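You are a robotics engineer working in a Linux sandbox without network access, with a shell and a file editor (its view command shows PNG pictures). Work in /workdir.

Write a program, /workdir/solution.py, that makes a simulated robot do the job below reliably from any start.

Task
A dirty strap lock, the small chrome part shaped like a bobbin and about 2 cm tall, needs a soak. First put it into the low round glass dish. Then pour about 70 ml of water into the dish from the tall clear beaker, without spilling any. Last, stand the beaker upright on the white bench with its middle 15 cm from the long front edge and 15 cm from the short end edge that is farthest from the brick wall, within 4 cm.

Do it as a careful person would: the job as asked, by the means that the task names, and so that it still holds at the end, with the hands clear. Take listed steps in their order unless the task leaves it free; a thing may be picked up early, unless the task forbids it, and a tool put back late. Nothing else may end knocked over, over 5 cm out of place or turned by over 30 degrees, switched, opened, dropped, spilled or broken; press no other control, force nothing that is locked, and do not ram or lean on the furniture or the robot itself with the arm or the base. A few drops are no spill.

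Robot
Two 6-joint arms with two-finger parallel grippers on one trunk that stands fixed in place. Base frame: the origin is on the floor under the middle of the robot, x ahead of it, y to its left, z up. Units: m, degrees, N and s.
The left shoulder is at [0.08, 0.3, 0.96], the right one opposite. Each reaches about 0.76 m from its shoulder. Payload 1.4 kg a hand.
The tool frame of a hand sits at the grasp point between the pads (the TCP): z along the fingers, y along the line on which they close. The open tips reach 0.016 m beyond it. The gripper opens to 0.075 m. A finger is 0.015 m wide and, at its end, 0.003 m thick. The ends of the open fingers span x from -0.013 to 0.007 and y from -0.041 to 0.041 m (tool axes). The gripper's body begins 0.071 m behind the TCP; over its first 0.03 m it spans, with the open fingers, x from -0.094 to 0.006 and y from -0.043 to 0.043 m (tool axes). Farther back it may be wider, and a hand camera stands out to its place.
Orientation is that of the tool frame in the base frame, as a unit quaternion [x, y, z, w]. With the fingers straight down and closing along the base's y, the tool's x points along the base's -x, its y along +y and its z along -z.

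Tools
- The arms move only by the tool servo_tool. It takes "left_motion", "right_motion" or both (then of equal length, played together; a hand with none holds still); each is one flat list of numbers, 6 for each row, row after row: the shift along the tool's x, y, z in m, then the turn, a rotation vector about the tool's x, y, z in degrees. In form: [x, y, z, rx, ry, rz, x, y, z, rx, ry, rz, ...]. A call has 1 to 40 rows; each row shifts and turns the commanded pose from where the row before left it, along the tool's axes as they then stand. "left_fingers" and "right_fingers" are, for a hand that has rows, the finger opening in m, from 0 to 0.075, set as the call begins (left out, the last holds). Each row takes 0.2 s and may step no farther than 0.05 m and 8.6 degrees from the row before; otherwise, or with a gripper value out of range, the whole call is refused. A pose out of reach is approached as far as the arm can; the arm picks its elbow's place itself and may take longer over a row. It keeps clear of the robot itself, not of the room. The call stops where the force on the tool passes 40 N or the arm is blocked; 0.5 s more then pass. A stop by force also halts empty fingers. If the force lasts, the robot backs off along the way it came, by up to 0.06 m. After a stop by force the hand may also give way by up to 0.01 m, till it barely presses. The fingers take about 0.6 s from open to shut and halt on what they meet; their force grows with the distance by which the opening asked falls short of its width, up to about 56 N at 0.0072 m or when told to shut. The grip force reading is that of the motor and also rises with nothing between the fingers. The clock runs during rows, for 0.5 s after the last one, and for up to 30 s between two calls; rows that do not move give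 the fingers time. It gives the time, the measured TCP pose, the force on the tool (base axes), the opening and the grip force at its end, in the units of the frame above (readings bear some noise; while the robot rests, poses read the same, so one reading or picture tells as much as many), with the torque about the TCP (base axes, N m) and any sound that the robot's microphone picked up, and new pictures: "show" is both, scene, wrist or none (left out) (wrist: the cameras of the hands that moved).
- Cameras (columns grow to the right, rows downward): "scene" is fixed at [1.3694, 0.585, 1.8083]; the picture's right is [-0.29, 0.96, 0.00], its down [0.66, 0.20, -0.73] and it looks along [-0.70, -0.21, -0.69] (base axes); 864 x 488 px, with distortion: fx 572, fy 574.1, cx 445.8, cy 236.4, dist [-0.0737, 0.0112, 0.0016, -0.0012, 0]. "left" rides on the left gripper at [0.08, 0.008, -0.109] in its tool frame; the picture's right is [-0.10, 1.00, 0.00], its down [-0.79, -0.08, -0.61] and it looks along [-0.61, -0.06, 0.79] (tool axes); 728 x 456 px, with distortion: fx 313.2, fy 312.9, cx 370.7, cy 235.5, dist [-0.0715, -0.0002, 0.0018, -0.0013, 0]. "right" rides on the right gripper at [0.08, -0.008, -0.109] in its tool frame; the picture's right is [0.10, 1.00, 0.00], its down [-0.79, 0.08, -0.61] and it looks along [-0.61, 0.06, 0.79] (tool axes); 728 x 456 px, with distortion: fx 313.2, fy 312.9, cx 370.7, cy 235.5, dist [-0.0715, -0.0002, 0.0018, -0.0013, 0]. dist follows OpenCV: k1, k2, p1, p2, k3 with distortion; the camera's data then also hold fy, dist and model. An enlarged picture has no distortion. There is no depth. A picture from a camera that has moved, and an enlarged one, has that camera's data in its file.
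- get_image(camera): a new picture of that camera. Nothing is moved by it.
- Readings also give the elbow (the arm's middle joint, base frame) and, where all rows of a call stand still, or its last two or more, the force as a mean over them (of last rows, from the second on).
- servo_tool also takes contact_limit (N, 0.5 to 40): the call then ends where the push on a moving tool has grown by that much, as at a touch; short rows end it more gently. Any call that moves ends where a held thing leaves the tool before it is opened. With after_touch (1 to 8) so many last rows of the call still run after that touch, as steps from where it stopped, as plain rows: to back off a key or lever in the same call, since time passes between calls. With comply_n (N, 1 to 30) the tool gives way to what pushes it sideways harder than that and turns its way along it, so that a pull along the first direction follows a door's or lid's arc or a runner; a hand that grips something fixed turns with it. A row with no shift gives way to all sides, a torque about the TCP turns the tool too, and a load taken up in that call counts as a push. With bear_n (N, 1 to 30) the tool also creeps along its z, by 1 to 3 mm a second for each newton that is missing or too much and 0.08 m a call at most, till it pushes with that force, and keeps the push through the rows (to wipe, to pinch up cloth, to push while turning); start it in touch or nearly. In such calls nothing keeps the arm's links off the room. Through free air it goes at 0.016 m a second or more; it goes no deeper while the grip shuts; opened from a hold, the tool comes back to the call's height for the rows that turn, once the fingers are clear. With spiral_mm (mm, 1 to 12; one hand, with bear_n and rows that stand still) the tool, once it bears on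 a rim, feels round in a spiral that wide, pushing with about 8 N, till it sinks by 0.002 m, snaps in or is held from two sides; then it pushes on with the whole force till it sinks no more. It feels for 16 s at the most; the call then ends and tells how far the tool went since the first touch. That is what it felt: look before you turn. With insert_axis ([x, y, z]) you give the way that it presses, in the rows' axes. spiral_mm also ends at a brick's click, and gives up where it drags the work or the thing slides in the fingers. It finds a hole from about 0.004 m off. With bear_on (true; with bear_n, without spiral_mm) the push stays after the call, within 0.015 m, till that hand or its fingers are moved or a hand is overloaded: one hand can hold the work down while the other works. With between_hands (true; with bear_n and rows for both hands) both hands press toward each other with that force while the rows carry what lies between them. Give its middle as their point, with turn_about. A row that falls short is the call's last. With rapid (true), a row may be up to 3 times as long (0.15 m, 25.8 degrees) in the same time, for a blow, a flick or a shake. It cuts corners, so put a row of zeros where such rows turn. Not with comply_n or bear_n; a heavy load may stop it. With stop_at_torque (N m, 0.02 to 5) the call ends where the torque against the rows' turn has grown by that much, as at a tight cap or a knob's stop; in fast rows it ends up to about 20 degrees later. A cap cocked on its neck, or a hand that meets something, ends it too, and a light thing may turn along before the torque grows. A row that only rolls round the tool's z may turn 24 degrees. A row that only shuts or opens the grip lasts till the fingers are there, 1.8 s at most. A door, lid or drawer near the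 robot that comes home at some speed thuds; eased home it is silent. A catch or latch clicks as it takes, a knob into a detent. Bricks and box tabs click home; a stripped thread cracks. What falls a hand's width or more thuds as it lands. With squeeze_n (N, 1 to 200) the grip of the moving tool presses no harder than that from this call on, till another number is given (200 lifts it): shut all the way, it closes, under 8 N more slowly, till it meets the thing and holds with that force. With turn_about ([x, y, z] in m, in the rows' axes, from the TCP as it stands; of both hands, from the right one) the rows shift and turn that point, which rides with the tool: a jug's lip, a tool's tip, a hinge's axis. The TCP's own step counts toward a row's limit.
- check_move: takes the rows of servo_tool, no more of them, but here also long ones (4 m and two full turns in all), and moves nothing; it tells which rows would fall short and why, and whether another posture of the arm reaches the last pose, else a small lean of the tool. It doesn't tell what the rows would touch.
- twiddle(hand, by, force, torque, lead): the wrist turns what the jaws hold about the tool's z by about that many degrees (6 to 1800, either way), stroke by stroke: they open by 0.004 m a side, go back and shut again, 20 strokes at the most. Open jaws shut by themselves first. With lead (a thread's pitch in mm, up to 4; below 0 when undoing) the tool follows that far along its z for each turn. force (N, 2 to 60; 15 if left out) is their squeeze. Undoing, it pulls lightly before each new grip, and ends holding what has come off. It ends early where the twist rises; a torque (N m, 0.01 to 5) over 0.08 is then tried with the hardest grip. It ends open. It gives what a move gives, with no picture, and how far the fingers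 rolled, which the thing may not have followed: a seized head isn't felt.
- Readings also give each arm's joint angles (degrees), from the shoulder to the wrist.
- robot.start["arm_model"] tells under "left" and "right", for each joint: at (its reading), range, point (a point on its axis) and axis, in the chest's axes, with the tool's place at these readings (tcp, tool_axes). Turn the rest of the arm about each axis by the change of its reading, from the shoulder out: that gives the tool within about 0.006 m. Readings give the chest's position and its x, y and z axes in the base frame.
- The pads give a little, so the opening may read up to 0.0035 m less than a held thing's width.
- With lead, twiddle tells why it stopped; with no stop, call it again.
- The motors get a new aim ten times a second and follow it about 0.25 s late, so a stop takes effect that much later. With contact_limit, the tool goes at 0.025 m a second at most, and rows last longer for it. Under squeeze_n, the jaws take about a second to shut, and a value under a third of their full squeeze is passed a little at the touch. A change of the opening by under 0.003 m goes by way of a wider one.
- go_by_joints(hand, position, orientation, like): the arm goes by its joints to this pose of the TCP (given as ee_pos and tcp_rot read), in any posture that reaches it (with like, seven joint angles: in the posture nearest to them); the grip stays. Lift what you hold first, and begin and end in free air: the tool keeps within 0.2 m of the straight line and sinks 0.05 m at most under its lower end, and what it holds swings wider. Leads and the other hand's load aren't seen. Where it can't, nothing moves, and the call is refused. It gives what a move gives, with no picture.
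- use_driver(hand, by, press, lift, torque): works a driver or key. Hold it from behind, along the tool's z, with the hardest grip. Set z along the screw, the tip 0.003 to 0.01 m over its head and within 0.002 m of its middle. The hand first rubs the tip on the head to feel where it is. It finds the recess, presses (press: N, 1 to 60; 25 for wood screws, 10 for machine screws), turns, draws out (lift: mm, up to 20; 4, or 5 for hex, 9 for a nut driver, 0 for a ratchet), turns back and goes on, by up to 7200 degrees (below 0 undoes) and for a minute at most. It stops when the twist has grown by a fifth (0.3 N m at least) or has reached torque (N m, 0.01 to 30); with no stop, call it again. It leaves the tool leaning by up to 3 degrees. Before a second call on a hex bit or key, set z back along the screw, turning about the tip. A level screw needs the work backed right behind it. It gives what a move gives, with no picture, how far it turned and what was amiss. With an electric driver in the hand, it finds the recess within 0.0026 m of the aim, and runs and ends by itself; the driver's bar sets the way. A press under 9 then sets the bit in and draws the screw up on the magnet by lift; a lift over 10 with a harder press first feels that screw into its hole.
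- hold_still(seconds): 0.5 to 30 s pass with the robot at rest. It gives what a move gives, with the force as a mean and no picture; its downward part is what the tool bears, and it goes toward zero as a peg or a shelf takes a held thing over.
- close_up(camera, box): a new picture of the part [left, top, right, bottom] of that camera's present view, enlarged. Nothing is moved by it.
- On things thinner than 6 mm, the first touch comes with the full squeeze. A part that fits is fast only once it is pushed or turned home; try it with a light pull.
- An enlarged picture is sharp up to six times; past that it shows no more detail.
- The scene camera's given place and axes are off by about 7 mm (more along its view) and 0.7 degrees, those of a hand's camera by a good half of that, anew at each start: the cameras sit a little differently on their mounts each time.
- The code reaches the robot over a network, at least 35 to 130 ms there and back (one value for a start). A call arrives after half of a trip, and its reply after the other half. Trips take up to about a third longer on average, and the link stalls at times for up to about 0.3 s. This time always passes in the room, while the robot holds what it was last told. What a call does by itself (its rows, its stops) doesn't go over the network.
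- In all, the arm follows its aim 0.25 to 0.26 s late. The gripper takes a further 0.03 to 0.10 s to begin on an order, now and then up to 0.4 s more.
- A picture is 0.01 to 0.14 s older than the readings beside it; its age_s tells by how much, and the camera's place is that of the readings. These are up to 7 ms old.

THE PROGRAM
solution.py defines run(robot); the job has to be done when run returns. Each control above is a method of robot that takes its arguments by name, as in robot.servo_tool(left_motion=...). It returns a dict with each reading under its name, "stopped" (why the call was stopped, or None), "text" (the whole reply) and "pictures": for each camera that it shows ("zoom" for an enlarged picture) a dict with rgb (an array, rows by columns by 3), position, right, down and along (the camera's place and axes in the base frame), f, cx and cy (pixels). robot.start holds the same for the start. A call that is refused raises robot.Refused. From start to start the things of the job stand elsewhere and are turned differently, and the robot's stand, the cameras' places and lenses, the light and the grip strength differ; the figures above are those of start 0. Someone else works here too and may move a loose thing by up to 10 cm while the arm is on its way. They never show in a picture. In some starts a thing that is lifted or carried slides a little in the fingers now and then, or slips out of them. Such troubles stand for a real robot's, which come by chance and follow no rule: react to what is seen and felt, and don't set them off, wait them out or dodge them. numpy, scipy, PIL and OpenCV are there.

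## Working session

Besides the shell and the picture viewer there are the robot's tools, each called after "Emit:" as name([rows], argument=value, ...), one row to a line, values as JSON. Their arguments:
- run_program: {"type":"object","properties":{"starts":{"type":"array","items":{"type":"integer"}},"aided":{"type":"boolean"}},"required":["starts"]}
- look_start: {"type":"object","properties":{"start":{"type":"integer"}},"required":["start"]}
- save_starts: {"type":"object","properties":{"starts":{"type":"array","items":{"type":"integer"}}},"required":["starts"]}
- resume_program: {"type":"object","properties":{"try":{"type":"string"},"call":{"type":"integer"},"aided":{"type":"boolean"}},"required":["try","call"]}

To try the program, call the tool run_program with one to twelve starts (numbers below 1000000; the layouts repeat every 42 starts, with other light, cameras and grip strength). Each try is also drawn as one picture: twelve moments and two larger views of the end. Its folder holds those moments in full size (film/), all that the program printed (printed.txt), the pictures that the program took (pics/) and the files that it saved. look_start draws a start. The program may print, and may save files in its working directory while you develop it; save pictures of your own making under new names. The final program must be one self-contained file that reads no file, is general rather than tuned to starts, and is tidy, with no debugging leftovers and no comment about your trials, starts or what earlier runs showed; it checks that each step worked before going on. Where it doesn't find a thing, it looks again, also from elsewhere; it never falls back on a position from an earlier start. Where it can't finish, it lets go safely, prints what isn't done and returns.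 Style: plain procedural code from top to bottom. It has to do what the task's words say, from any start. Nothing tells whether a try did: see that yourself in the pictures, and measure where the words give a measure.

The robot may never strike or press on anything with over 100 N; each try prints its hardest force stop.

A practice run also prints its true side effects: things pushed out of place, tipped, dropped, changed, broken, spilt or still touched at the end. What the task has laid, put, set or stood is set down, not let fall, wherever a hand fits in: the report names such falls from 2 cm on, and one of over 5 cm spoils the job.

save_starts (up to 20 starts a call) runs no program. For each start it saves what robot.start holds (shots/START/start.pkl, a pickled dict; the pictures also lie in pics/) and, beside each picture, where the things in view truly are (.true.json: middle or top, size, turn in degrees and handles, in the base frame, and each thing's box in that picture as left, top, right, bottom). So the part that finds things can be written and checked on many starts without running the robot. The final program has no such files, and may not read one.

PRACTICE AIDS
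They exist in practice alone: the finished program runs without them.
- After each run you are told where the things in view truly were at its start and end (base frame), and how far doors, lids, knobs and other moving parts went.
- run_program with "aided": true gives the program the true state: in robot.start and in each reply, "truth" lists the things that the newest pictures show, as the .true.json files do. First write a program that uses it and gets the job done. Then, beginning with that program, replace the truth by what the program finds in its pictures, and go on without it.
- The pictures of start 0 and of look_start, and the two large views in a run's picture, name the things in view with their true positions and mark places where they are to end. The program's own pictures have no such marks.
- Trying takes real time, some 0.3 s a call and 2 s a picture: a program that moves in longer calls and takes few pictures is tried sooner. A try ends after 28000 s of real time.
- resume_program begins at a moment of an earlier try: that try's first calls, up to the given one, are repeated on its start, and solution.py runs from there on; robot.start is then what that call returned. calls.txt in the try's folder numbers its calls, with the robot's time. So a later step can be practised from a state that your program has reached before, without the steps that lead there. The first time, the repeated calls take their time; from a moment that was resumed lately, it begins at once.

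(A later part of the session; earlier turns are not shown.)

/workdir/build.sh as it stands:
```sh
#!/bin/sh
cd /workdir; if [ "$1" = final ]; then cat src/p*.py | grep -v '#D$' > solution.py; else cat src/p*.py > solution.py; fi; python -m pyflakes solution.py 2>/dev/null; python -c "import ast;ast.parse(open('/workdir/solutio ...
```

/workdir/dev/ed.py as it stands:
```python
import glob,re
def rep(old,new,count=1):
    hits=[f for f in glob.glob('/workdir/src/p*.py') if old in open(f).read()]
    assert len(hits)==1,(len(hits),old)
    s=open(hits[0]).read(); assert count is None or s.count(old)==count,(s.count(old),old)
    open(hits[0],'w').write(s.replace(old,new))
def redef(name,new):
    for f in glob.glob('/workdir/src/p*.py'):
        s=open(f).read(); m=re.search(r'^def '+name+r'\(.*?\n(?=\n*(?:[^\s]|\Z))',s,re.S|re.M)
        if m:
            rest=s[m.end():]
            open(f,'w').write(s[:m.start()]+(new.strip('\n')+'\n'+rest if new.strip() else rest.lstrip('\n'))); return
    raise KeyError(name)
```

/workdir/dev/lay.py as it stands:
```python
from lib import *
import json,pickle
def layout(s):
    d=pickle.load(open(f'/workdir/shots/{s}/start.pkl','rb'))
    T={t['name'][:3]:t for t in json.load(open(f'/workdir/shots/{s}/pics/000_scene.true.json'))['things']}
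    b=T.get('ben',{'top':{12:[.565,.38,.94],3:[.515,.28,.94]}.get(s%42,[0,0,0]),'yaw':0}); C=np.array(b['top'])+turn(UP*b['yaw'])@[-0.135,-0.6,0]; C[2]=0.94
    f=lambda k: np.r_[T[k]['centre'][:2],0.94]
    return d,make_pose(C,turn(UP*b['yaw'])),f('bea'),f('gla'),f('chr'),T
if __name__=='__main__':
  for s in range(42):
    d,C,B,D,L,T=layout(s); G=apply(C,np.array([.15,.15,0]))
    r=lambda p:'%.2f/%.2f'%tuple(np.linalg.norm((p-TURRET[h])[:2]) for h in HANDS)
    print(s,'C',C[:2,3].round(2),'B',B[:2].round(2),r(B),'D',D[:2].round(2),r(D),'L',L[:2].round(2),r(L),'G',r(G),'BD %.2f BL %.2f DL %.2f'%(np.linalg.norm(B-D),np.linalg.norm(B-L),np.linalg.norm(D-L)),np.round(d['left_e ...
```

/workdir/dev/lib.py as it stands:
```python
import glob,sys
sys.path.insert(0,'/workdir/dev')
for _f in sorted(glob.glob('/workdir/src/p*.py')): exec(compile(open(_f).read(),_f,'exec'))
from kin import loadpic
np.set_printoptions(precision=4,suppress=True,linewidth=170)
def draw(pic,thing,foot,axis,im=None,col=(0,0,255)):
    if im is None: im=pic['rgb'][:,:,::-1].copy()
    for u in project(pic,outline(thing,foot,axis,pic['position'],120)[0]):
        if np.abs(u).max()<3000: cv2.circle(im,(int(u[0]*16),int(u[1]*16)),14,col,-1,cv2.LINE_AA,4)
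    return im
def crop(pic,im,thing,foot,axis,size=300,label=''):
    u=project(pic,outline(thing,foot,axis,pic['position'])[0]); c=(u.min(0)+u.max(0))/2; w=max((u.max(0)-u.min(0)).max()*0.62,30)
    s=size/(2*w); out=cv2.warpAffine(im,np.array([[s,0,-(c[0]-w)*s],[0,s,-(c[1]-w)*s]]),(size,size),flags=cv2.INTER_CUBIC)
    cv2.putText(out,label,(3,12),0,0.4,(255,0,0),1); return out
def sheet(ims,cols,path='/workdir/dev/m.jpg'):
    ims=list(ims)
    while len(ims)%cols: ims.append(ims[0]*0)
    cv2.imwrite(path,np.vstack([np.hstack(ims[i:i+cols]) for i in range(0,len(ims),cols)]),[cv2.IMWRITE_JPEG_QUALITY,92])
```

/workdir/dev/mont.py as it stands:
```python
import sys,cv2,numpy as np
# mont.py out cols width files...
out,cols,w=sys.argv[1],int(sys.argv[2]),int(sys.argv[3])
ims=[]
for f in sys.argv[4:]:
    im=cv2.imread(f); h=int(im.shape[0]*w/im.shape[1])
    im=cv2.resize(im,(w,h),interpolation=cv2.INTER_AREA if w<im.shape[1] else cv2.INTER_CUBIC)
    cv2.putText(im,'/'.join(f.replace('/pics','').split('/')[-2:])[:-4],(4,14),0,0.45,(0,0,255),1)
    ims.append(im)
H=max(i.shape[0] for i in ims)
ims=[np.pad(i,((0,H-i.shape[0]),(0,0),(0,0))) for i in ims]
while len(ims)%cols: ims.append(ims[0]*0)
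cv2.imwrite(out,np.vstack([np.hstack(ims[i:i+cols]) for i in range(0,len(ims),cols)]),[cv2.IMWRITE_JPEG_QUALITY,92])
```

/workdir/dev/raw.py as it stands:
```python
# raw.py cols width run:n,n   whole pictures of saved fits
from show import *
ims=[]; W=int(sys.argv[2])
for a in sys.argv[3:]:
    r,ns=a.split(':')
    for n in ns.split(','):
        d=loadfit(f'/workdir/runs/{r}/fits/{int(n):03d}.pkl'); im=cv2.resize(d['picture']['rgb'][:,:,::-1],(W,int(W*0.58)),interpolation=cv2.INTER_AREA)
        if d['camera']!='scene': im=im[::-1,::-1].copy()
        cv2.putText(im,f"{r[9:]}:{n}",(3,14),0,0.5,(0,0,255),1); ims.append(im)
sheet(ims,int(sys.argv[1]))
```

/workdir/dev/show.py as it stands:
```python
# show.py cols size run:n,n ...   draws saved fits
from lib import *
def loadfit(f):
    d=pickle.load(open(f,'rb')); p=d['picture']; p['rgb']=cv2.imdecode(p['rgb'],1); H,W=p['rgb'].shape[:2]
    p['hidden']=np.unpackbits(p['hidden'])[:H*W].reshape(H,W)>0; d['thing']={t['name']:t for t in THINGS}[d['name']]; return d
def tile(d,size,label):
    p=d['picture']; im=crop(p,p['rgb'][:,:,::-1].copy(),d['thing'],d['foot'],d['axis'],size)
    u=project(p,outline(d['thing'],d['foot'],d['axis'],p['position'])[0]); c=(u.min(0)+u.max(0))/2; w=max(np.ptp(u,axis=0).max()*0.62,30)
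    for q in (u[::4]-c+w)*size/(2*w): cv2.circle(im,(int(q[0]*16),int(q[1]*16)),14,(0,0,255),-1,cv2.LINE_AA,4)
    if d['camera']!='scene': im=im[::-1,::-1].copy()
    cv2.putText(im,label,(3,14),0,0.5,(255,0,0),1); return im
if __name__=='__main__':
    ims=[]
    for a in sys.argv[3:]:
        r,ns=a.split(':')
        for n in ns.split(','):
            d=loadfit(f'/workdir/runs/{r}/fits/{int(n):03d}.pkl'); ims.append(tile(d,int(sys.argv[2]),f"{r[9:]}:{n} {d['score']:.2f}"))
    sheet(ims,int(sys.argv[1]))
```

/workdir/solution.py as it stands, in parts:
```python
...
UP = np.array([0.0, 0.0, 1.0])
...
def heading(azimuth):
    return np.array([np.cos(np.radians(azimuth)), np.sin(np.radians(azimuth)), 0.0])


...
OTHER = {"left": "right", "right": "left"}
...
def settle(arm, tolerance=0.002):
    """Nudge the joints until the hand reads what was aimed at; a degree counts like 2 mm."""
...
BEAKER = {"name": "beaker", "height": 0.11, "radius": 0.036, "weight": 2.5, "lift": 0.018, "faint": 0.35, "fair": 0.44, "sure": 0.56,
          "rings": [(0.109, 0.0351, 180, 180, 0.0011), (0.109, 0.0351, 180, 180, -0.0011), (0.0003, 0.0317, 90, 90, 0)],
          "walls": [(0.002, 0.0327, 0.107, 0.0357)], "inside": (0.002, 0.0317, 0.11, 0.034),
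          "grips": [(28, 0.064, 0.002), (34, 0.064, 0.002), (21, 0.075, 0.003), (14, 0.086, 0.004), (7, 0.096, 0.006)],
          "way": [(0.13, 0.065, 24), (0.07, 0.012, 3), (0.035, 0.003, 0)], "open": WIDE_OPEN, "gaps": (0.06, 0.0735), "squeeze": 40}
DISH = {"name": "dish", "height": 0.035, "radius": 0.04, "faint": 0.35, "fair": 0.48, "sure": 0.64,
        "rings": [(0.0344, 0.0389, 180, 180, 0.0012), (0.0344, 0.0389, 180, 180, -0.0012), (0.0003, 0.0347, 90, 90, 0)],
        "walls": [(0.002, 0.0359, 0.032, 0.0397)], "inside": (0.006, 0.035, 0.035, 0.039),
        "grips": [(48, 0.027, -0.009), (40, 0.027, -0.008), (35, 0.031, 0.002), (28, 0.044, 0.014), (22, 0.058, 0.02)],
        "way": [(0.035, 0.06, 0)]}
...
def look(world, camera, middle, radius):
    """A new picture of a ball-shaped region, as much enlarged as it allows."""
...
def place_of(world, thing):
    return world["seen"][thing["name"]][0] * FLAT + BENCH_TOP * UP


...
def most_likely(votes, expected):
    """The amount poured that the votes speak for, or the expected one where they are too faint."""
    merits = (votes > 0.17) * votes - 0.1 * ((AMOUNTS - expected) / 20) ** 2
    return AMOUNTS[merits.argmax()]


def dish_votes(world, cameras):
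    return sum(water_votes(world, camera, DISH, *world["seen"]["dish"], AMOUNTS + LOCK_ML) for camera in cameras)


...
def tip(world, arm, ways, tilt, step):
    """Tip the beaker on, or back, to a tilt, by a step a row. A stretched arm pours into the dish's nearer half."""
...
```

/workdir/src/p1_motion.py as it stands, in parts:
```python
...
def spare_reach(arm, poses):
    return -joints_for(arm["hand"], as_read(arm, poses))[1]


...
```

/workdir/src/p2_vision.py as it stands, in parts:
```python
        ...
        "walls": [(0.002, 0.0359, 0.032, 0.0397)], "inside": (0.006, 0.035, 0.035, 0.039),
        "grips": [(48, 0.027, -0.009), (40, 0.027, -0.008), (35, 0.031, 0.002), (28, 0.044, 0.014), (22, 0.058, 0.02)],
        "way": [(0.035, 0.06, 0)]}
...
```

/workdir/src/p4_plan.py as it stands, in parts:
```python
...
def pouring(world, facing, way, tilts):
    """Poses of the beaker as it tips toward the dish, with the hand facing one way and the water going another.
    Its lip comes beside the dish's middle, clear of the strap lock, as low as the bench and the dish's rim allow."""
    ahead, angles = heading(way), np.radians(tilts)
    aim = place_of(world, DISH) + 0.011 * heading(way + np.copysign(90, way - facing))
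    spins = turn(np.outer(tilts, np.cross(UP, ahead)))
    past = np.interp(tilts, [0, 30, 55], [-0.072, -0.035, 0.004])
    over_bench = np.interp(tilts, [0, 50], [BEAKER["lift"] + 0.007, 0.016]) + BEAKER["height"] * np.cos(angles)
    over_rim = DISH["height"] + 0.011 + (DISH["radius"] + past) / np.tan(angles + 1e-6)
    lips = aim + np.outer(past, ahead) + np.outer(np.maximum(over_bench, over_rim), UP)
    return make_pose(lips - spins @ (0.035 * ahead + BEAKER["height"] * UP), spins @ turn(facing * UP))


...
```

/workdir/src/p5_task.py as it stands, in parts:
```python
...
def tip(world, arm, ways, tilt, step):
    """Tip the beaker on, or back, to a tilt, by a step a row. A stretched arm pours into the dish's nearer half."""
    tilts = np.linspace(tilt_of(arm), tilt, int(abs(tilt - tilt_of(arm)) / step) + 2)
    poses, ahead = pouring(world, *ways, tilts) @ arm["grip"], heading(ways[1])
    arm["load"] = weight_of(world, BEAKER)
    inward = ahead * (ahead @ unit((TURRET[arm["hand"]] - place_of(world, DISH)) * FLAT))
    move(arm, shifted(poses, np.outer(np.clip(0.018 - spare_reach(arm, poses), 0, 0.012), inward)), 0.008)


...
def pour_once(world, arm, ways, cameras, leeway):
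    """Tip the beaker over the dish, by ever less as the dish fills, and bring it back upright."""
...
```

Emit:
run_program(starts=[179,189])

```text
start 179: the program ran to its end; ended at 325 s after 252 calls; force stops 0; side effects: none; picture: runs/031_start179/film.png
truly, at the start (base frame, m): chrome strap lock middle [0.525, 0.047, 0.952], turned -101.0 degrees; glass cleaning dish middle [0.554, -0.087, 0.958], turned 89.0 degrees; beaker of water middle [0.596, 0.197, 0.995], turned -134.0 degrees; bench front strip top [0.565, 0.13, 0.94], turned 0.0 degrees; dusting brush middle [0.72, -0.28, 0.948], turned 90.0 degrees
truly, at the end (base frame, m): chrome strap lock middle [0.562, -0.086, 0.956], turned -113.0 degrees; glass cleaning dish middle [0.554, -0.087, 0.958], turned 89.0 degrees; beaker of water middle [0.597, -0.322, 0.995], turned 156.0 degrees; bench front strip top [0.565, 0.13, 0.94], turned 0.0 degrees
truly, parts that move: tuner input socket turns from 0 (shut) to 360 (open) degrees: 0 at the start, 0 to 0 on the way, 0 at the end; tuner power key slides from 0 (shut) to 2 (open) mm: -0 at the start, -0 to -0 on the way, -0 at the end
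The beaker holds 180 ml
Looking again: the beaker has slid in the fingers
Looking again: the dish was not found
75 ml have been poured
Done
end beaker 105.5; end dish 79.5; t 323.7 cpu 57

start 189: the program ran to its end; ended at 232 s after 204 calls; force stops 0; side effects: none; picture: runs/031_start189/film.png
truly, at the start (base frame, m): chrome strap lock middle [0.467, 0.131, 0.952], turned 62.0 degrees; glass cleaning dish middle [0.578, 0.143, 0.958], turned -51.0 degrees; beaker of water middle [0.592, 0.293, 0.995], turned 64.0 degrees; bench front strip top [0.565, 0.33, 0.94], turned 0.0 degrees
truly, at the end (base frame, m): chrome strap lock middle [0.581, 0.142, 0.956], turned 63.0 degrees; glass cleaning dish middle [0.578, 0.143, 0.958], turned -51.0 degrees; beaker of water middle [0.582, -0.129, 0.995], turned 29.0 degrees; bench front strip top [0.565, 0.33, 0.94], turned 0.0 degrees
The beaker holds 182 ml
72 ml have been poured
Done
end beaker 114.0; end dish 73.0; t 231.0 cpu 41
```

```bash
cd /workdir && for s in 179 189; do grep -E "DUMP| pour |RETRY" runs/031_start$s/log.txt; t=$(grep DUMP runs/031_start$s/log.txt | tail -1 | cut -d' ' -f1); grep -n -B1 -A2 " $t" runs/031_start$s/calls.txt | cut -c1-110; done; head -3 runs/031_start189/calls.txt | cut -c1-200;  python dev/mont.py dev/m.jpg 2 700 runs/031_start*/end.jpg runs/031_start*/pour.jpg
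```

```text
139.6 pour 35.49910279308251 54.99999999999999
146.0 RETRY the beaker has slid in the fingers
201.6 RETRY the dish was not found
218.9 pour 35.7010457824877 55.0
245.6 DUMP
183-183 244.8 s servo_tool
184:184 245.6 s servo_tool
185-185 253.6 s servo_tool
186-186 255.6 s hold_still
102.3 pour -52.72085125499326 -40.0
128.8 DUMP
113-113 128.1 s servo_tool
114:114 128.8 s servo_tool
115-115 136.8 s servo_tool
116-116 138.8 s hold_still
1 0.4 s get_image
2 1.6 s close_up
3 1.7 s close_up
```

View /workdir/dev/m.jpg

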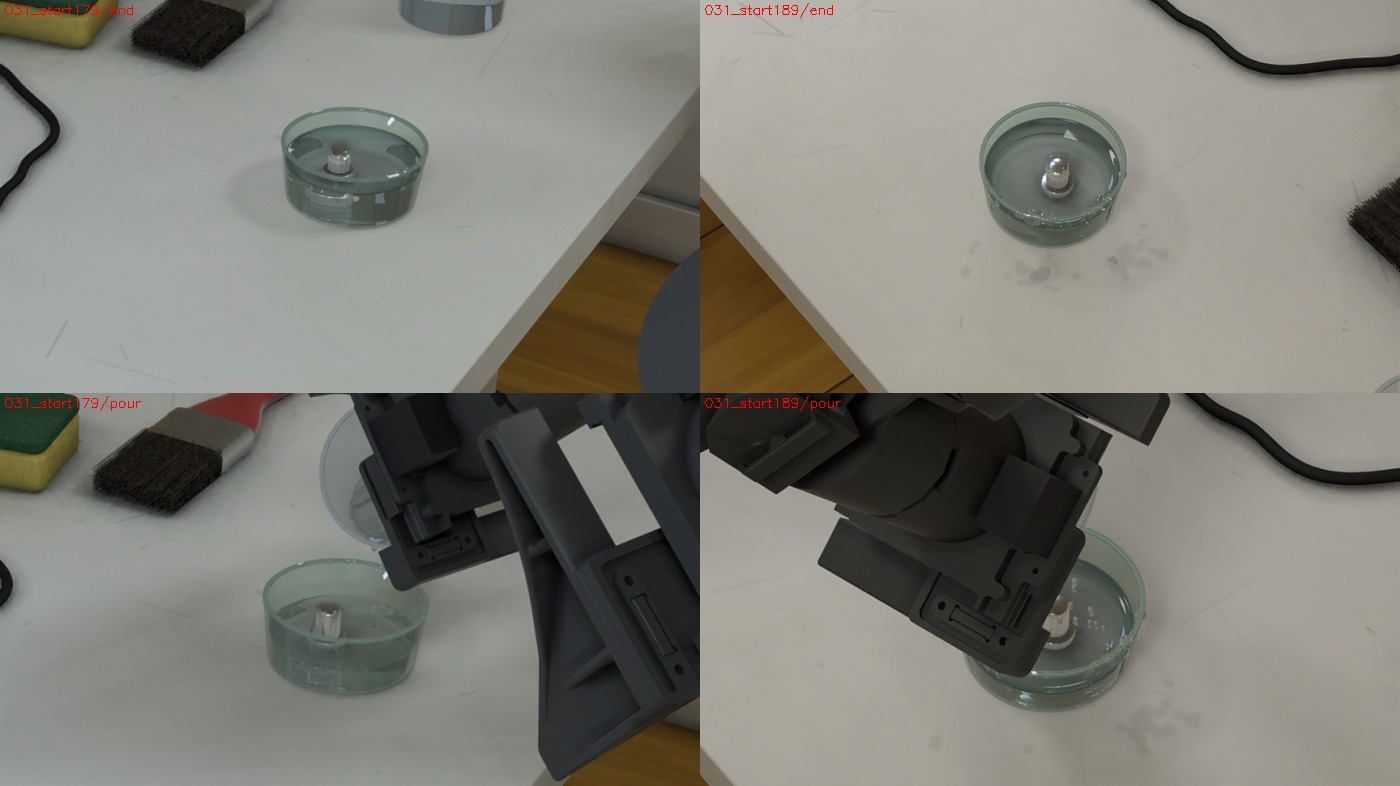

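```bash
cd /workdir && cat > dev/exp.sh <<'E'
#!/bin/sh
# exp.sh run past lateral rate rim
cd /workdir; cat src/p*.py | sed "s/\[-0.072, -0.035, [-0-9.]*\]/[-0.072, -0.035, $2]/; s/place_of(world, DISH) + [0-9.]* \* heading(way/place_of(world, DISH) + $3 * heading(way/; s/DISH\[\"height\"\] + 0.011 +/DISH[\"height\"] + $5 +/" > solution.py
cat >> solution.py <<F
def run(robot):
    world, hand, ways, cameras, dry = pickle.load(open('/workdir/runs/$1/state.pkl', 'rb'))
    world['robot'] = robot
    for a in world['arms'].values(): a['robot'] = robot
    arm = world['arms'][hand]; arm['held'] = BEAKER; ims = []
    def snap(r=0.06, cams=('scene', OTHER[hand])):
        for c in cams:
            im = cv2.resize(look(world, c, place_of(world, DISH) + (0.03 if r < 0.07 else 0) * UP, r)['rgb'][:, :, ::-1], (560, 330), interpolation=cv2.INTER_AREA)
            ims.append(im if c == 'scene' else im[::-1, ::-1])
    tip(world, arm, ways, dry, 2); settle(arm)
    for tilt in (61, 63.5, 66, 68):
        tip(world, arm, ways, tilt, $4); snap()
    robot.hold_still(seconds=3)
    tip(world, arm, ways, dry + 4, 0.75); robot.hold_still(seconds=3); tip(world, arm, ways, 0, 2)
    snap(0.11, ['scene'])
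    print(most_likely(dish_votes(world, cameras), 70))
    cv2.imwrite('exp.jpg', np.vstack([np.hstack(ims[i:i + 3]) for i in range(0, 9, 3)])); cv2.imwrite('end.jpg', ims[-1])
F
E
chmod +x dev/exp.sh; dev/exp.sh 031_start189 0.004 0.011 0.35 0.011; grep -n -E "past = |aim = place|over_rim =" solution.py
```

```text
893:    aim = place_of(world, DISH) + 0.011 * heading(way + np.copysign(90, way - facing))
895:    past = np.interp(tilts, [0, 30, 55], [-0.072, -0.035, 0.004])
897:    over_rim = DISH["height"] + 0.011 + (DISH["radius"] + past) / np.tan(angles + 1e-6)
```

Emit:
resume_program(try="031_start189", call=114)

```text
start 189: the program ran to its end; ended at 161 s after 20 calls; force stops 0; side effects: water jug is still touched; picture: runs/032_start189/film.png
truly, at the start (base frame, m): chrome strap lock middle [0.467, 0.131, 0.952], turned 62.0 degrees; glass cleaning dish middle [0.578, 0.143, 0.958], turned -51.0 degrees; beaker of water middle [0.592, 0.293, 0.995], turned 64.0 degrees; bench front strip top [0.565, 0.33, 0.94], turned 0.0 degrees
truly, at the end (base frame, m): chrome strap lock middle [0.581, 0.142, 0.956], turned 63.0 degrees; glass cleaning dish middle [0.578, 0.143, 0.958], turned -51.0 degrees; beaker of water middle [0.573, 0.248, 1.024], turned 14.0 degrees; bench front strip top [0.565, 0.33, 0.94], turned 0.0 degrees; guitar lead middle [0.85, 0.332, 0.959]; sponge middle [0.82, 0.02, 0.956]; dusting brush middle [0.72, -0.08, 0.948], turned 90.0 degrees; red lead plug middle [0.78, 0.642, 0.947], turned 0.0 degrees
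67.0
```

View /workdir/runs/032_start189/exp.jpg

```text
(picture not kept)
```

```bash
cd /workdir && python - <<'E'
s=open('dev/exp.sh').read()
a=s.index("    tip(world, arm, ways, dry, 2); settle"); b=s.index("F\n",a)
s=s[:a]+'''    pour_once(world, arm, ways, cameras, 4)
    snap(0.11, ['scene'])
    print(most_likely(dish_votes(world, cameras), 70)); cv2.imwrite('end.jpg', ims[-1])
'''+s[b:]
open('dev/exp2.sh','w').write(s)
E
chmod +x dev/exp2.sh; dev/exp2.sh 031_start189 -0.008 0.009 0.35 0.011
```

```text
(no output)
```

Emit:
resume_program(try="031_start189", call=114)

```text
start 189: the program ran to its end; ended at 190 s after 64 calls; force stops 0; side effects: water jug is still touched; picture: runs/033_start189/film.png
truly, at the start (base frame, m): chrome strap lock middle [0.467, 0.131, 0.952], turned 62.0 degrees; glass cleaning dish middle [0.578, 0.143, 0.958], turned -51.0 degrees; beaker of water middle [0.592, 0.293, 0.995], turned 64.0 degrees; bench front strip top [0.565, 0.33, 0.94], turned 0.0 degrees
truly, at the end (base frame, m): chrome strap lock middle [0.581, 0.142, 0.956], turned 63.0 degrees; glass cleaning dish middle [0.578, 0.143, 0.958], turned -51.0 degrees; beaker of water middle [0.575, 0.252, 1.02], turned 14.0 degrees; bench front strip top [0.565, 0.33, 0.94], turned 0.0 degrees; guitar lead middle [0.85, 0.332, 0.959]; sponge middle [0.82, 0.02, 0.956]; dusting brush middle [0.72, -0.08, 0.948], turned 90.0 degrees; red lead plug middle [0.78, 0.642, 0.947], turned 0.0 degrees
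68.5
```

```bash
cd /workdir && dev/exp2.sh 031_start189 -0.014 0.009 0.35 0.011
```

```text
(no output)
```

Emit:
resume_program(try="031_start189", call=114)

```text
start 189: the program ran to its end; ended at 195 s after 69 calls; force stops 0; side effects: water jug is still touched; picture: runs/034_start189/film.png
truly, at the start (base frame, m): chrome strap lock middle [0.467, 0.131, 0.952], turned 62.0 degrees; glass cleaning dish middle [0.578, 0.143, 0.958], turned -51.0 degrees; beaker of water middle [0.592, 0.293, 0.995], turned 64.0 degrees; bench front strip top [0.565, 0.33, 0.94], turned 0.0 degrees
truly, at the end (base frame, m): chrome strap lock middle [0.581, 0.142, 0.956], turned 63.0 degrees; glass cleaning dish middle [0.578, 0.143, 0.958], turned -51.0 degrees; beaker of water middle [0.572, 0.252, 1.02], turned 20.0 degrees; bench front strip top [0.565, 0.33, 0.94], turned 0.0 degrees; guitar lead middle [0.85, 0.332, 0.959]; sponge middle [0.82, 0.02, 0.956]; dusting brush middle [0.72, -0.08, 0.948], turned 90.0 degrees; red lead plug middle [0.78, 0.642, 0.947], turned 0.0 degrees
67.0
```

```bash
cd /workdir && dev/exp2.sh 031_start189 -0.003 0.003 0.35 0.011
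```

```text
(no output)
```

Emit:
resume_program(try="031_start189", call=114)

```text
start 189: the program ran to its end; ended at 202 s after 78 calls; force stops 0; side effects: water jug is still touched; picture: runs/035_start189/film.png
truly, at the start (base frame, m): chrome strap lock middle [0.467, 0.131, 0.952], turned 62.0 degrees; glass cleaning dish middle [0.578, 0.143, 0.958], turned -51.0 degrees; beaker of water middle [0.592, 0.293, 0.995], turned 64.0 degrees; bench front strip top [0.565, 0.33, 0.94], turned 0.0 degrees
truly, at the end (base frame, m): chrome strap lock middle [0.581, 0.142, 0.956], turned 63.0 degrees; glass cleaning dish middle [0.578, 0.143, 0.958], turned -51.0 degrees; beaker of water middle [0.582, 0.25, 1.019], turned 21.0 degrees; bench front strip top [0.565, 0.33, 0.94], turned 0.0 degrees; guitar lead middle [0.85, 0.332, 0.959]; sponge middle [0.82, 0.02, 0.956]; dusting brush middle [0.72, -0.08, 0.948], turned 90.0 degrees; red lead plug middle [0.78, 0.642, 0.947], turned 0.0 degrees
73.5
```

```bash
cd /workdir && python dev/mont.py dev/m.jpg 3 560 runs/03[345]_start189/end.jpg runs/03[345]_start189/pour.jpg
```

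```text
(no output)
```

View /workdir/dev/m.jpg

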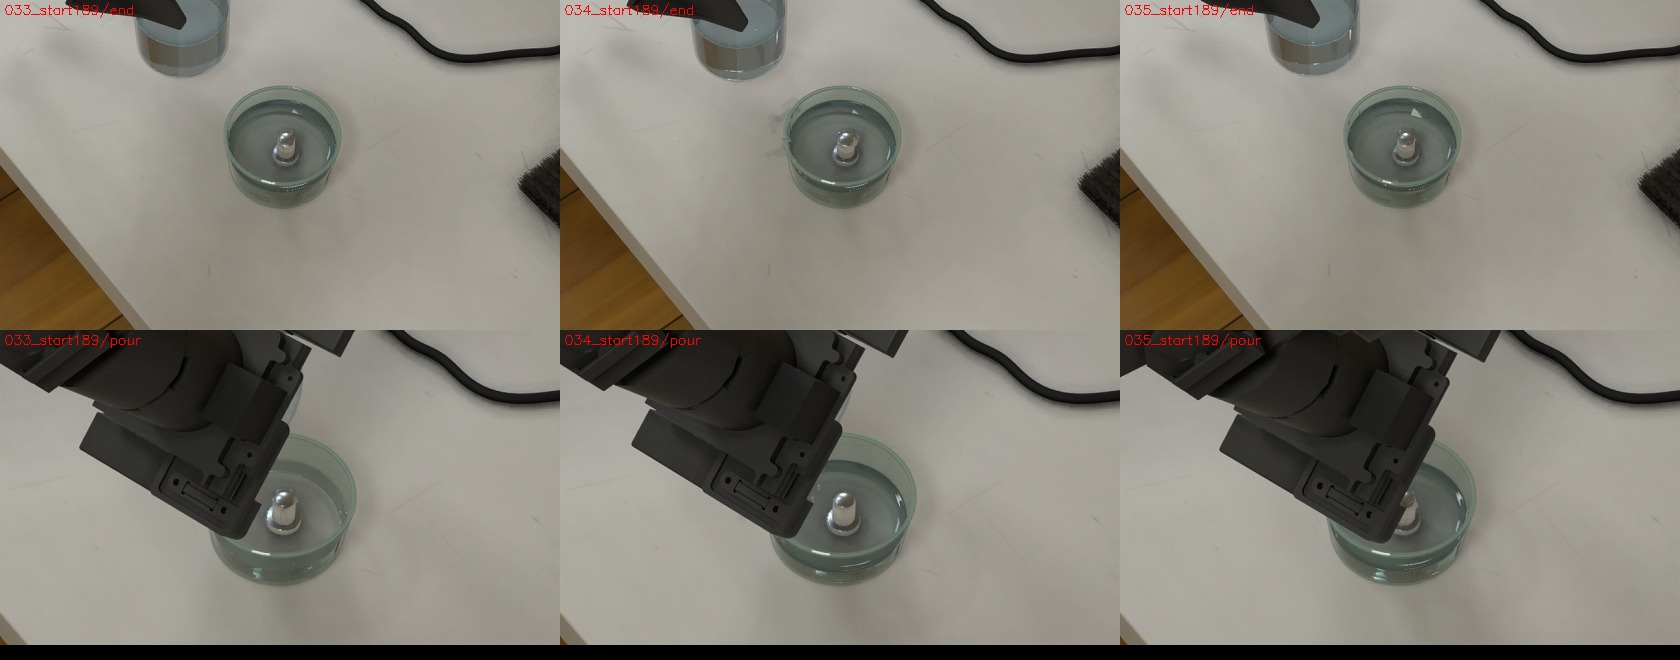

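```bash
cd /workdir/dev && python - <<'E'
from ed import *
rep("[-0.072, -0.035, 0.004]","[-0.072, -0.038, -0.005]")
rep("place_of(world, DISH) + 0.011 * heading(way","place_of(world, DISH) + 0.006 * heading(way")
rep("(48, 0.027, -0.009), (40, 0.027, -0.008)","(48, 0.027, -0.005), (41, 0.027, -0.004)")
rep("Its lip comes beside the dish's middle, clear of the strap lock, as low as","Its lip comes just short of the dish's middle, beside the strap lock, as low as")
rep("np.clip(0.018 - spare_reach(arm, poses), 0, 0.012)","np.clip(0.018 - spare_reach(arm, poses), 0, 0.006)")
E
cd ..; ./build.sh; cd dev; python t8.py "[0,2,8,9,20,22,23,26,33]"
```

```text
1517 solution.py
0 s:l42(2.7) d35 | b:l28(6.2) P-12,-68(2.8) v0.58,1.00 | b:l28(5.2)>59,15 b:r14(1.8) R4.9 | 4s
2 s:l48(4.0) d28 | b:l14(13.5) P-12,-68(9.4) v1.00,1.00 | b:l14(3.7)>54,7 b:r28(0.1) | 4s
8 s:l48(7.5) d22 | b:l28(14.4)>56,15 b:r14(11.1) P12,68(9.8) v0.25,1.00 | b:r14(0.2) | 4s
9 s:r48(1.2) d41 | b:r21(5.7) P24,55(4.5) v0.08,1.00 | b:r21(0.1) | 3s
20 s:r48(0.8) d48 | b:l7(9.2)>57,2 b:r28(2.5) P-36,-40(2.6) v0.96,0.33 | b:r28(0.0) | 4s
22 s:l36(7.3) d22 | b:l7(19.6)>63,2 b:r21(7.4) P12,68(6.2) v0.92,1.00 R6.9 | b:r21(0.4) | 4s
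23 s:l48(4.3) d22 | b:r14(8.4) P12,68(7.0) v0.17,1.00 | b:r14(0.2) | 3s
26 s:l36(7.0) d22 | b:l7(17.4) P-12,-68(12.8) v0.92,1.00 | b:l7(4.2)>54,7 b:r28(0.1) | 4s
33 s:r48(3.3) d28 | b:r7(12.2) P12,68(8.9) v0.29,1.00 | b:r7(0.7) | 3s
```

Emit:
run_program(starts=[212,218,236,230,221,231,219,222,232,243,210,246])

```text
start 212: the program ran to its end; ended at 301 s after 258 calls; force stops 0; side effects: none; picture: runs/036_start212/film.png
truly, at the start (base frame, m): chrome strap lock middle [0.555, -0.029, 0.952], turned 138.0 degrees; glass cleaning dish middle [0.692, 0.029, 0.958], turned 42.0 degrees; beaker of water middle [0.59, 0.197, 0.995], turned 6.0 degrees; bench front strip top [0.615, 0.18, 0.94], turned 0.0 degrees
truly, at the end (base frame, m): chrome strap lock middle [0.7, 0.011, 0.952], turned 115.0 degrees; glass cleaning dish middle [0.692, 0.029, 0.958], turned 42.0 degrees; beaker of water middle [0.634, -0.262, 0.995], turned -43.0 degrees; bench front strip top [0.615, 0.18, 0.94], turned 0.0 degrees
truly, parts that move: amplifier power key slides from 0 (shut) to 2 (open) mm: -0 at the start, -0 to -0 on the way, -0 at the end; amplifier volume knob turns from 0 (shut) to 300 (open) degrees: 0 at the start, 0 to 0 on the way, 0 at the end; amplifier gain knob turns from 0 (shut) to 300 (open) degrees: 150 at the start, 150 to 150 on the way, 150 at the end
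The beaker holds 182 ml
Looking again: the left hand doesn't see the strap lock where it was
72 ml have been poured
Done
end beaker 112.5; end dish 72.5; t 300.3 cpu 55

start 218: the program ran to its end; ended at 200 s after 198 calls; force stops 0; side effects: none; picture: runs/036_start218/film.png
truly, at the start (base frame, m): chrome strap lock middle [0.61, 0.125, 0.952], turned -50.0 degrees; glass cleaning dish middle [0.697, -0.046, 0.958], turned -135.0 degrees; beaker of water middle [0.678, 0.242, 0.995], turned -170.0 degrees; bench front strip top [0.615, 0.18, 0.94], turned 0.0 degrees
truly, at the end (base frame, m): chrome strap lock middle [0.577, -0.084, 0.952], turned -74.0 degrees; glass cleaning dish middle [0.697, -0.046, 0.958], turned -135.0 degrees; beaker of water middle [0.678, 0.242, 0.995], turned -170.0 degrees; bench front strip top [0.615, 0.18, 0.94], turned 0.0 degrees
The beaker holds 181 ml
Looking again: the right hand doesn't see the dish where it was
Looking again: the right hand doesn't see the dish where it was
Looking again: the right hand doesn't see the dish where it was
Looking again: the right hand doesn't see the dish where it was
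Looking again: the right hand doesn't see the dish where it was
Looking again: the right hand doesn't see the dish where it was
Looking again: the right hand doesn't see the dish where it was
Looking again: the right hand doesn't see the dish where it was
Looking again: the right hand doesn't see the dish where it was
Looking again: the right hand doesn't see the dish where it was
Not done: putting the strap lock into the dish, pouring the water, standing the beaker at its place (the troubles did not end)
t 200.3 cpu 44

start 236: the program ran to its end; ended at 335 s after 238 calls; force stops 0; side effects: none; picture: runs/036_start236/film.png
truly, at the start (base frame, m): chrome strap lock middle [0.584, -0.07, 0.952], turned 92.0 degrees; glass cleaning dish middle [0.712, 0.024, 0.958], turned 94.0 degrees; beaker of water middle [0.619, 0.141, 0.995], turned -32.0 degrees; bench front strip top [0.615, 0.18, 0.94], turned 0.0 degrees
truly, at the end (base frame, m): chrome strap lock middle [0.725, 0.03, 0.952], turned -99.0 degrees; glass cleaning dish middle [0.712, 0.024, 0.958], turned 94.0 degrees; beaker of water middle [0.635, -0.278, 0.995], turned -77.0 degrees; bench front strip top [0.615, 0.18, 0.94], turned 0.0 degrees
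truly, parts that move: amplifier power key slides from 0 (shut) to 2 (open) mm: -0 at the start, -0 to -0 on the way, -0 at the end; amplifier volume knob turns from 0 (shut) to 300 (open) degrees: 0 at the start, 0 to 0 on the way, 0 at the end; amplifier gain knob turns from 0 (shut) to 300 (open) degrees: 150 at the start, 150 to 150 on the way, 150 at the end; amplifier input socket turns from 0 (shut) to 360 (open) degrees: 0 at the start, 0 to 0 on the way, 0 at the end
The beaker holds 180 ml
!! 135.2 stopped in row 24 (left hand): the held thing left the tool; the commanded pose is now the measured one
Looking again: the left arm stopped short (stopped in row 24 (left hand): the held thing left the tool; the commanded pose is now the measured one)
72 ml have been poured
Looking again: the beaker has slid in the fingers
Looking again: the beaker has slid in the fingers
Done
end beaker 109.0; end dish 75.0; t 333.9 cpu 53

start 230: the program ran to its end; ended at 247 s after 208 calls; force stops 0; side effects: none; picture: runs/036_start230/film.png
truly, at the start (base frame, m): chrome strap lock middle [0.547, 0.005, 0.952], turned 148.0 degrees; glass cleaning dish middle [0.578, -0.166, 0.958], turned 64.0 degrees; beaker of water middle [0.768, 0.133, 0.995], turned 117.0 degrees; bench front strip top [0.774, 0.117, 0.94], turned -45.0 degrees; open-ended spanner middle [0.521, -0.42, 0.941], turned -40.0 degrees; dusting brush middle [0.594, -0.283, 0.948], turned 45.0 degrees
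truly, at the end (base frame, m): chrome strap lock middle [0.581, -0.164, 0.956], turned 128.0 degrees; glass cleaning dish middle [0.578, -0.166, 0.958], turned 64.0 degrees; beaker of water middle [0.477, -0.207, 0.995], turned 84.0 degrees; bench front strip top [0.774, 0.117, 0.94], turned -45.0 degrees; open-ended spanner middle [0.521, -0.42, 0.941], turned -40.0 degrees; dusting brush middle [0.594, -0.283, 0.948], turned 45.0 degrees
The beaker holds 182 ml
70 ml have been poured
Done
end beaker 117.0; end dish 72.5; t 245.9 cpu 41

start 221: the program ran to its end; ended at 264 s after 210 calls; force stops 0; side effects: none; picture: runs/036_start221/film.png
truly, at the start (base frame, m): chrome strap lock middle [0.525, 0.047, 0.952], turned -101.0 degrees; glass cleaning dish middle [0.554, -0.087, 0.958], turned 89.0 degrees; beaker of water middle [0.596, 0.197, 0.995], turned -134.0 degrees; bench front strip top [0.565, 0.13, 0.94], turned 0.0 degrees; dusting brush middle [0.72, -0.28, 0.948], turned 90.0 degrees
truly, at the end (base frame, m): chrome strap lock middle [0.559, -0.088, 0.956], turned -113.0 degrees; glass cleaning dish middle [0.554, -0.087, 0.958], turned 89.0 degrees; beaker of water middle [0.573, -0.321, 0.995], turned 161.0 degrees; bench front strip top [0.565, 0.13, 0.94], turned 0.0 degrees
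truly, parts that move: tuner input socket turns from 0 (shut) to 360 (open) degrees: 0 at the start, 0 to 0 on the way, 0 at the end
The beaker holds 180 ml
71 ml have been poured
Done
end beaker 113.0; end dish 72.5; t 262.5 cpu 42

start 231: the program ran to its end; ended at 230 s after 179 calls; force stops 0; side effects: none; picture: runs/036_start231/film.png
truly, at the start (base frame, m): chrome strap lock middle [0.467, 0.131, 0.952], turned 62.0 degrees; glass cleaning dish middle [0.578, 0.143, 0.958], turned -51.0 degrees; beaker of water middle [0.592, 0.293, 0.995], turned 64.0 degrees; bench front strip top [0.565, 0.33, 0.94], turned 0.0 degrees
truly, at the end (base frame, m): chrome strap lock middle [0.571, 0.146, 0.956], turned 85.0 degrees; glass cleaning dish middle [0.578, 0.143, 0.958], turned -51.0 degrees; beaker of water middle [0.587, -0.12, 0.995], turned 29.0 degrees; bench front strip top [0.565, 0.33, 0.94], turned 0.0 degrees
The beaker holds 181 ml
67 ml have been poured
Done
end beaker 117.0; end dish 69.0; t 228.3 cpu 37

start 219: the program ran to its end; ended at 247 s after 207 calls; force stops 0; side effects: none; picture: runs/036_start219/film.png
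truly, at the start (base frame, m): chrome strap lock middle [0.528, 0.015, 0.952], turned 19.0 degrees; glass cleaning dish middle [0.623, -0.108, 0.958], turned 143.0 degrees; beaker of water middle [0.66, 0.01, 0.995], turned -179.0 degrees; bench front strip top [0.615, 0.08, 0.94], turned 0.0 degrees
truly, at the end (base frame, m): chrome strap lock middle [0.634, -0.105, 0.956], turned 3.0 degrees; glass cleaning dish middle [0.623, -0.108, 0.958], turned 143.0 degrees; beaker of water middle [0.631, -0.373, 0.995], turned 154.0 degrees; bench front strip top [0.615, 0.08, 0.94], turned 0.0 degrees
The beaker holds 181 ml
68 ml have been poured
Done
end beaker 115.5; end dish 69.0; t 245.3 cpu 47

start 222: the program ran to its end; ended at 212 s after 177 calls; force stops 0; side effects: none; picture: runs/036_start222/film.png
truly, at the start (base frame, m): chrome strap lock middle [0.514, 0.168, 0.952], turned -142.0 degrees; glass cleaning dish middle [0.608, 0.033, 0.958], turned 154.0 degrees; beaker of water middle [0.559, 0.391, 0.995], turned 3.0 degrees; bench front strip top [0.565, 0.38, 0.94], turned 0.0 degrees; open-ended spanner middle [0.765, -0.179, 0.941], turned 5.0 degrees; dusting brush middle [0.72, -0.03, 0.948], turned 90.0 degrees
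truly, at the end (base frame, m): chrome strap lock middle [0.611, 0.028, 0.956], turned -152.0 degrees; glass cleaning dish middle [0.608, 0.033, 0.958], turned 154.0 degrees; beaker of water middle [0.584, -0.07, 0.995], turned -38.0 degrees; bench front strip top [0.565, 0.38, 0.94], turned 0.0 degrees
The beaker holds 182 ml
66 ml have been poured
Done
end beaker 119.0; end dish 69.5; t 210.6 cpu 39

start 232: the program ran to its end; ended at 300 s after 236 calls; force stops 0; side effects: none; picture: runs/036_start232/film.png
truly, at the start (base frame, m): chrome strap lock middle [0.674, 0.096, 0.952], turned -135.0 degrees; glass cleaning dish middle [0.662, -0.097, 0.958], turned -41.0 degrees; beaker of water middle [0.802, 0.166, 0.995], turned 47.0 degrees; bench front strip top [0.715, 0.18, 0.94], turned 0.0 degrees
truly, at the end (base frame, m): chrome strap lock middle [0.684, -0.109, 0.956], turned -94.0 degrees; glass cleaning dish middle [0.662, -0.097, 0.958], turned -41.0 degrees; beaker of water middle [0.735, -0.273, 0.995], turned 2.0 degrees; bench front strip top [0.715, 0.18, 0.94], turned 0.0 degrees
truly, parts that move: amplifier power key slides from 0 (shut) to 2 (open) mm: -0 at the start, -0 to -0 on the way, -0 at the end; amplifier volume knob turns from 0 (shut) to 300 (open) degrees: 0 at the start, 0 to 0 on the way, 0 at the end; amplifier gain knob turns from 0 (shut) to 300 (open) degrees: 150 at the start, 150 to 150 on the way, 150 at the end
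The beaker holds 180 ml
Looking again: the beaker has slid in the fingers
69 ml have been poured
Done
end beaker 117.0; end dish 71.5; t 298.0 cpu 48

start 243: the program ran to its end; ended at 233 s after 207 calls; force stops 0; side effects: none; picture: runs/036_start243/film.png
truly, at the start (base frame, m): chrome strap lock middle [0.599, -0.162, 0.952], turned 39.0 degrees; glass cleaning dish middle [0.687, -0.053, 0.958], turned -4.0 degrees; beaker of water middle [0.698, 0.069, 0.995], turned 73.0 degrees; bench front strip top [0.615, 0.08, 0.94], turned 0.0 degrees
truly, at the end (base frame, m): chrome strap lock middle [0.675, -0.059, 0.956], turned 56.0 degrees; glass cleaning dish middle [0.687, -0.053, 0.958], turned -4.0 degrees; beaker of water middle [0.625, -0.377, 0.995], turned 22.0 degrees; bench front strip top [0.615, 0.08, 0.94], turned 0.0 degrees
truly, parts that move: amplifier power key slides from 0 (shut) to 2 (open) mm: -0 at the start, -0 to -0 on the way, -0 at the end; amplifier volume knob turns from 0 (shut) to 300 (open) degrees: 0 at the start, 0 to 0 on the way, 0 at the end; amplifier gain knob turns from 0 (shut) to 300 (open) degrees: 150 at the start, 150 to 150 on the way, 150 at the end
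The beaker holds 181 ml
72 ml have been poured
Done
end beaker 114.0; end dish 74.0; t 232.2 cpu 42

start 210: the program ran to its end; ended at 255 s after 194 calls; force stops 0; side effects: none; picture: runs/036_start210/film.png
truly, at the start (base frame, m): chrome strap lock middle [0.672, 0.16, 0.952], turned 163.0 degrees; glass cleaning dish middle [0.625, 0.031, 0.958], turned 33.0 degrees; beaker of water middle [0.636, 0.274, 0.995], turned -97.0 degrees; bench front strip top [0.665, 0.33, 0.94], turned 0.0 degrees
truly, at the end (base frame, m): chrome strap lock middle [0.625, 0.03, 0.956], turned 140.0 degrees; glass cleaning dish middle [0.625, 0.031, 0.958], turned 33.0 degrees; beaker of water middle [0.686, -0.135, 0.995], turned -137.0 degrees; bench front strip top [0.665, 0.33, 0.94], turned 0.0 degrees
The beaker holds 180 ml
66 ml have been poured
Done
end beaker 114.5; end dish 69.5; t 253.9 cpu 39

start 246: the program ran to its end; ended at 350 s after 276 calls; force stops 0; side effects: none; picture: runs/036_start246/film.png
truly, at the start (base frame, m): chrome strap lock middle [0.586, 0.076, 0.952], turned 94.0 degrees; glass cleaning dish middle [0.625, -0.131, 0.958], turned 46.0 degrees; beaker of water middle [0.711, 0.161, 0.995], turned 78.0 degrees; bench front strip top [0.615, 0.18, 0.94], turned 0.0 degrees
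truly, at the end (base frame, m): chrome strap lock middle [0.639, -0.131, 0.956], turned 75.0 degrees; glass cleaning dish middle [0.625, -0.131, 0.958], turned 47.0 degrees; beaker of water middle [0.63, -0.267, 0.995], turned 32.0 degrees; bench front strip top [0.615, 0.18, 0.94], turned 0.0 degrees
truly, parts that move: amplifier power key slides from 0 (shut) to 2 (open) mm: -0 at the start, -0 to -0 on the way, -0 at the end; amplifier gain knob turns from 0 (shut) to 300 (open) degrees: 150 at the start, 150 to 150 on the way, 150 at the end
The beaker holds 180 ml
Looking again: the beaker is not seen where it was
Looking again: the beaker is not seen where it was
67 ml have been poured
Done
end beaker 118.0; end dish 68.0; t 349.0 cpu 69
```

```bash
cd /workdir; grep -E "#|choose|RETRY" runs/036_start218/log.txt | sed -n 11,50p | cut -c1-120; python dev/mont.py dev/m2.jpg 4 420 runs/036_start*/end.jpg; n=$(grep -m1 "right dish.*NO" runs/036_start218/log.txt | sed 's/.*#\([0-9]*\).*/\1/'); cd dev; python raw.py 1 800 036_start218:$n
```

```text
44.0 choose strap lock 7.6 left [-6.   0.  22.5] 48 [56.   0.8 94. ]
53.2 #11 left strap lock 0.77/1.00 d [ 1.6 -0.4 -2.6] lean 0.9
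53.2 #12 scene beaker 0.72/1.00 d [-8.2  8.7 15.9] lean 0.8
53.2 #13 scene dish 0.76/1.00 d [-8.2 13.3 16.1] lean 0.4
59.8 #14 left strap lock 0.79/1.00 d [-0.3  6.9  4.7] lean 0.8
64.5 #15 left strap lock 0.77/1.00 d [-1.5 -2.7  0.4] lean 0.5
64.5 #16 scene beaker 0.70/1.00 d [-8.6  9.1 16.7] lean 0.8
78.2 choose strap lock 7.2 left [-6.   0.  22.5] 48 [56.   0.8 94. ]
81.5 #17 scene beaker 0.72/1.00 d [-8.5  9.1 16.6] lean 0.8
81.5 #18 scene dish 0.77/1.00 d [-8.8 14.  16.9] lean 0.4
94.4 #19 scene strap lock 0.68/1.00 d [  2.4  -9.4 -15.5] lean 0.3
94.4 choose strap lock 3.6 right [-6.   0.  22.5] 48 None
99.6 #20 right strap lock 0.64/1.00 d [ 5.6 17.3 -5.5] lean 1.8
99.6 #21 scene beaker 0.74/1.00 d [-7.8  8.4 15.5] lean 0.8
99.6 #22 scene dish 0.77/1.00 d [-8.4 13.6 16.4] lean 0.4
103.5 #23 right strap lock 0.64/1.00 d [-11.4   0.7   7.6] lean 0.9
105.8 #24 right strap lock 0.61/1.00 d [-0.7  0.2 -0.5] lean 0.7
105.8 #25 scene beaker 0.73/1.00 d [-8.1  8.7 15.9] lean 0.8
105.8 #26 scene dish 0.76/1.00 d [-8.8 14.  17. ] lean 0.4
118.4 choose strap lock 3.2 right [-6.   0.  22.5] 48 None
118.4 #27 scene beaker 0.73/1.00 d [-8.4  9.  16.3] lean 0.7
118.4 #28 scene dish 0.76/1.00 d [-8.2 13.4 16.2] lean 0.4
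122.4 #29 scene beaker 0.74/1.00 d [-7.8  8.3 15.4] lean 0.8
122.4 #30 scene dish 0.73/1.00 d [-9.  14.3 17.2] lean 0.5
125.8 #31 scene beaker 0.74/1.00 d [-7.9  8.5 15.6] lean 0.7
125.8 #32 scene dish 0.74/1.00 d [-9.1 14.8 17.8] lean 0.4
127.5 #33 right dish 0.70/1.00 NO d [-4.6 -3.6  4.3] lean 2.0
127.5 RETRY the right hand doesn't see the dish where it was
129.4 #34 scene beaker 0.74/1.00 d [-7.8  8.2 15.2] lean 0.8
129.4 #35 scene dish 0.74/1.00 d [-9.  14.4 17.4] lean 0.4
129.4 choose strap lock 3.2 right [-6.   0.  22.5] 48 None
129.4 #36 scene beaker 0.74/1.00 d [-8.   8.6 15.7] lean 0.7
129.4 #37 scene dish 0.74/1.00 d [-9.3 15.  18.1] lean 0.4
132.6 #38 scene beaker 0.74/1.00 d [-8.3  8.8 16.1] lean 0.8
132.6 #39 scene dish 0.74/1.00 d [-9.  14.5 17.6] lean 0.4
132.6 #40 right dish 0.70/1.00 NO d [-4.8 -3.8  4.3] lean 2.0
132.6 RETRY the right hand doesn't see the dish where it was
135.3 #41 scene beaker 0.74/1.00 d [-7.9  8.5 15.6] lean 0.8
135.3 #42 scene dish 0.74/1.00 d [-9.1 14.6 17.6] lean 0.5
135.3 choose strap lock 3.2 right [-6.   0.  22.5] 48 None
```

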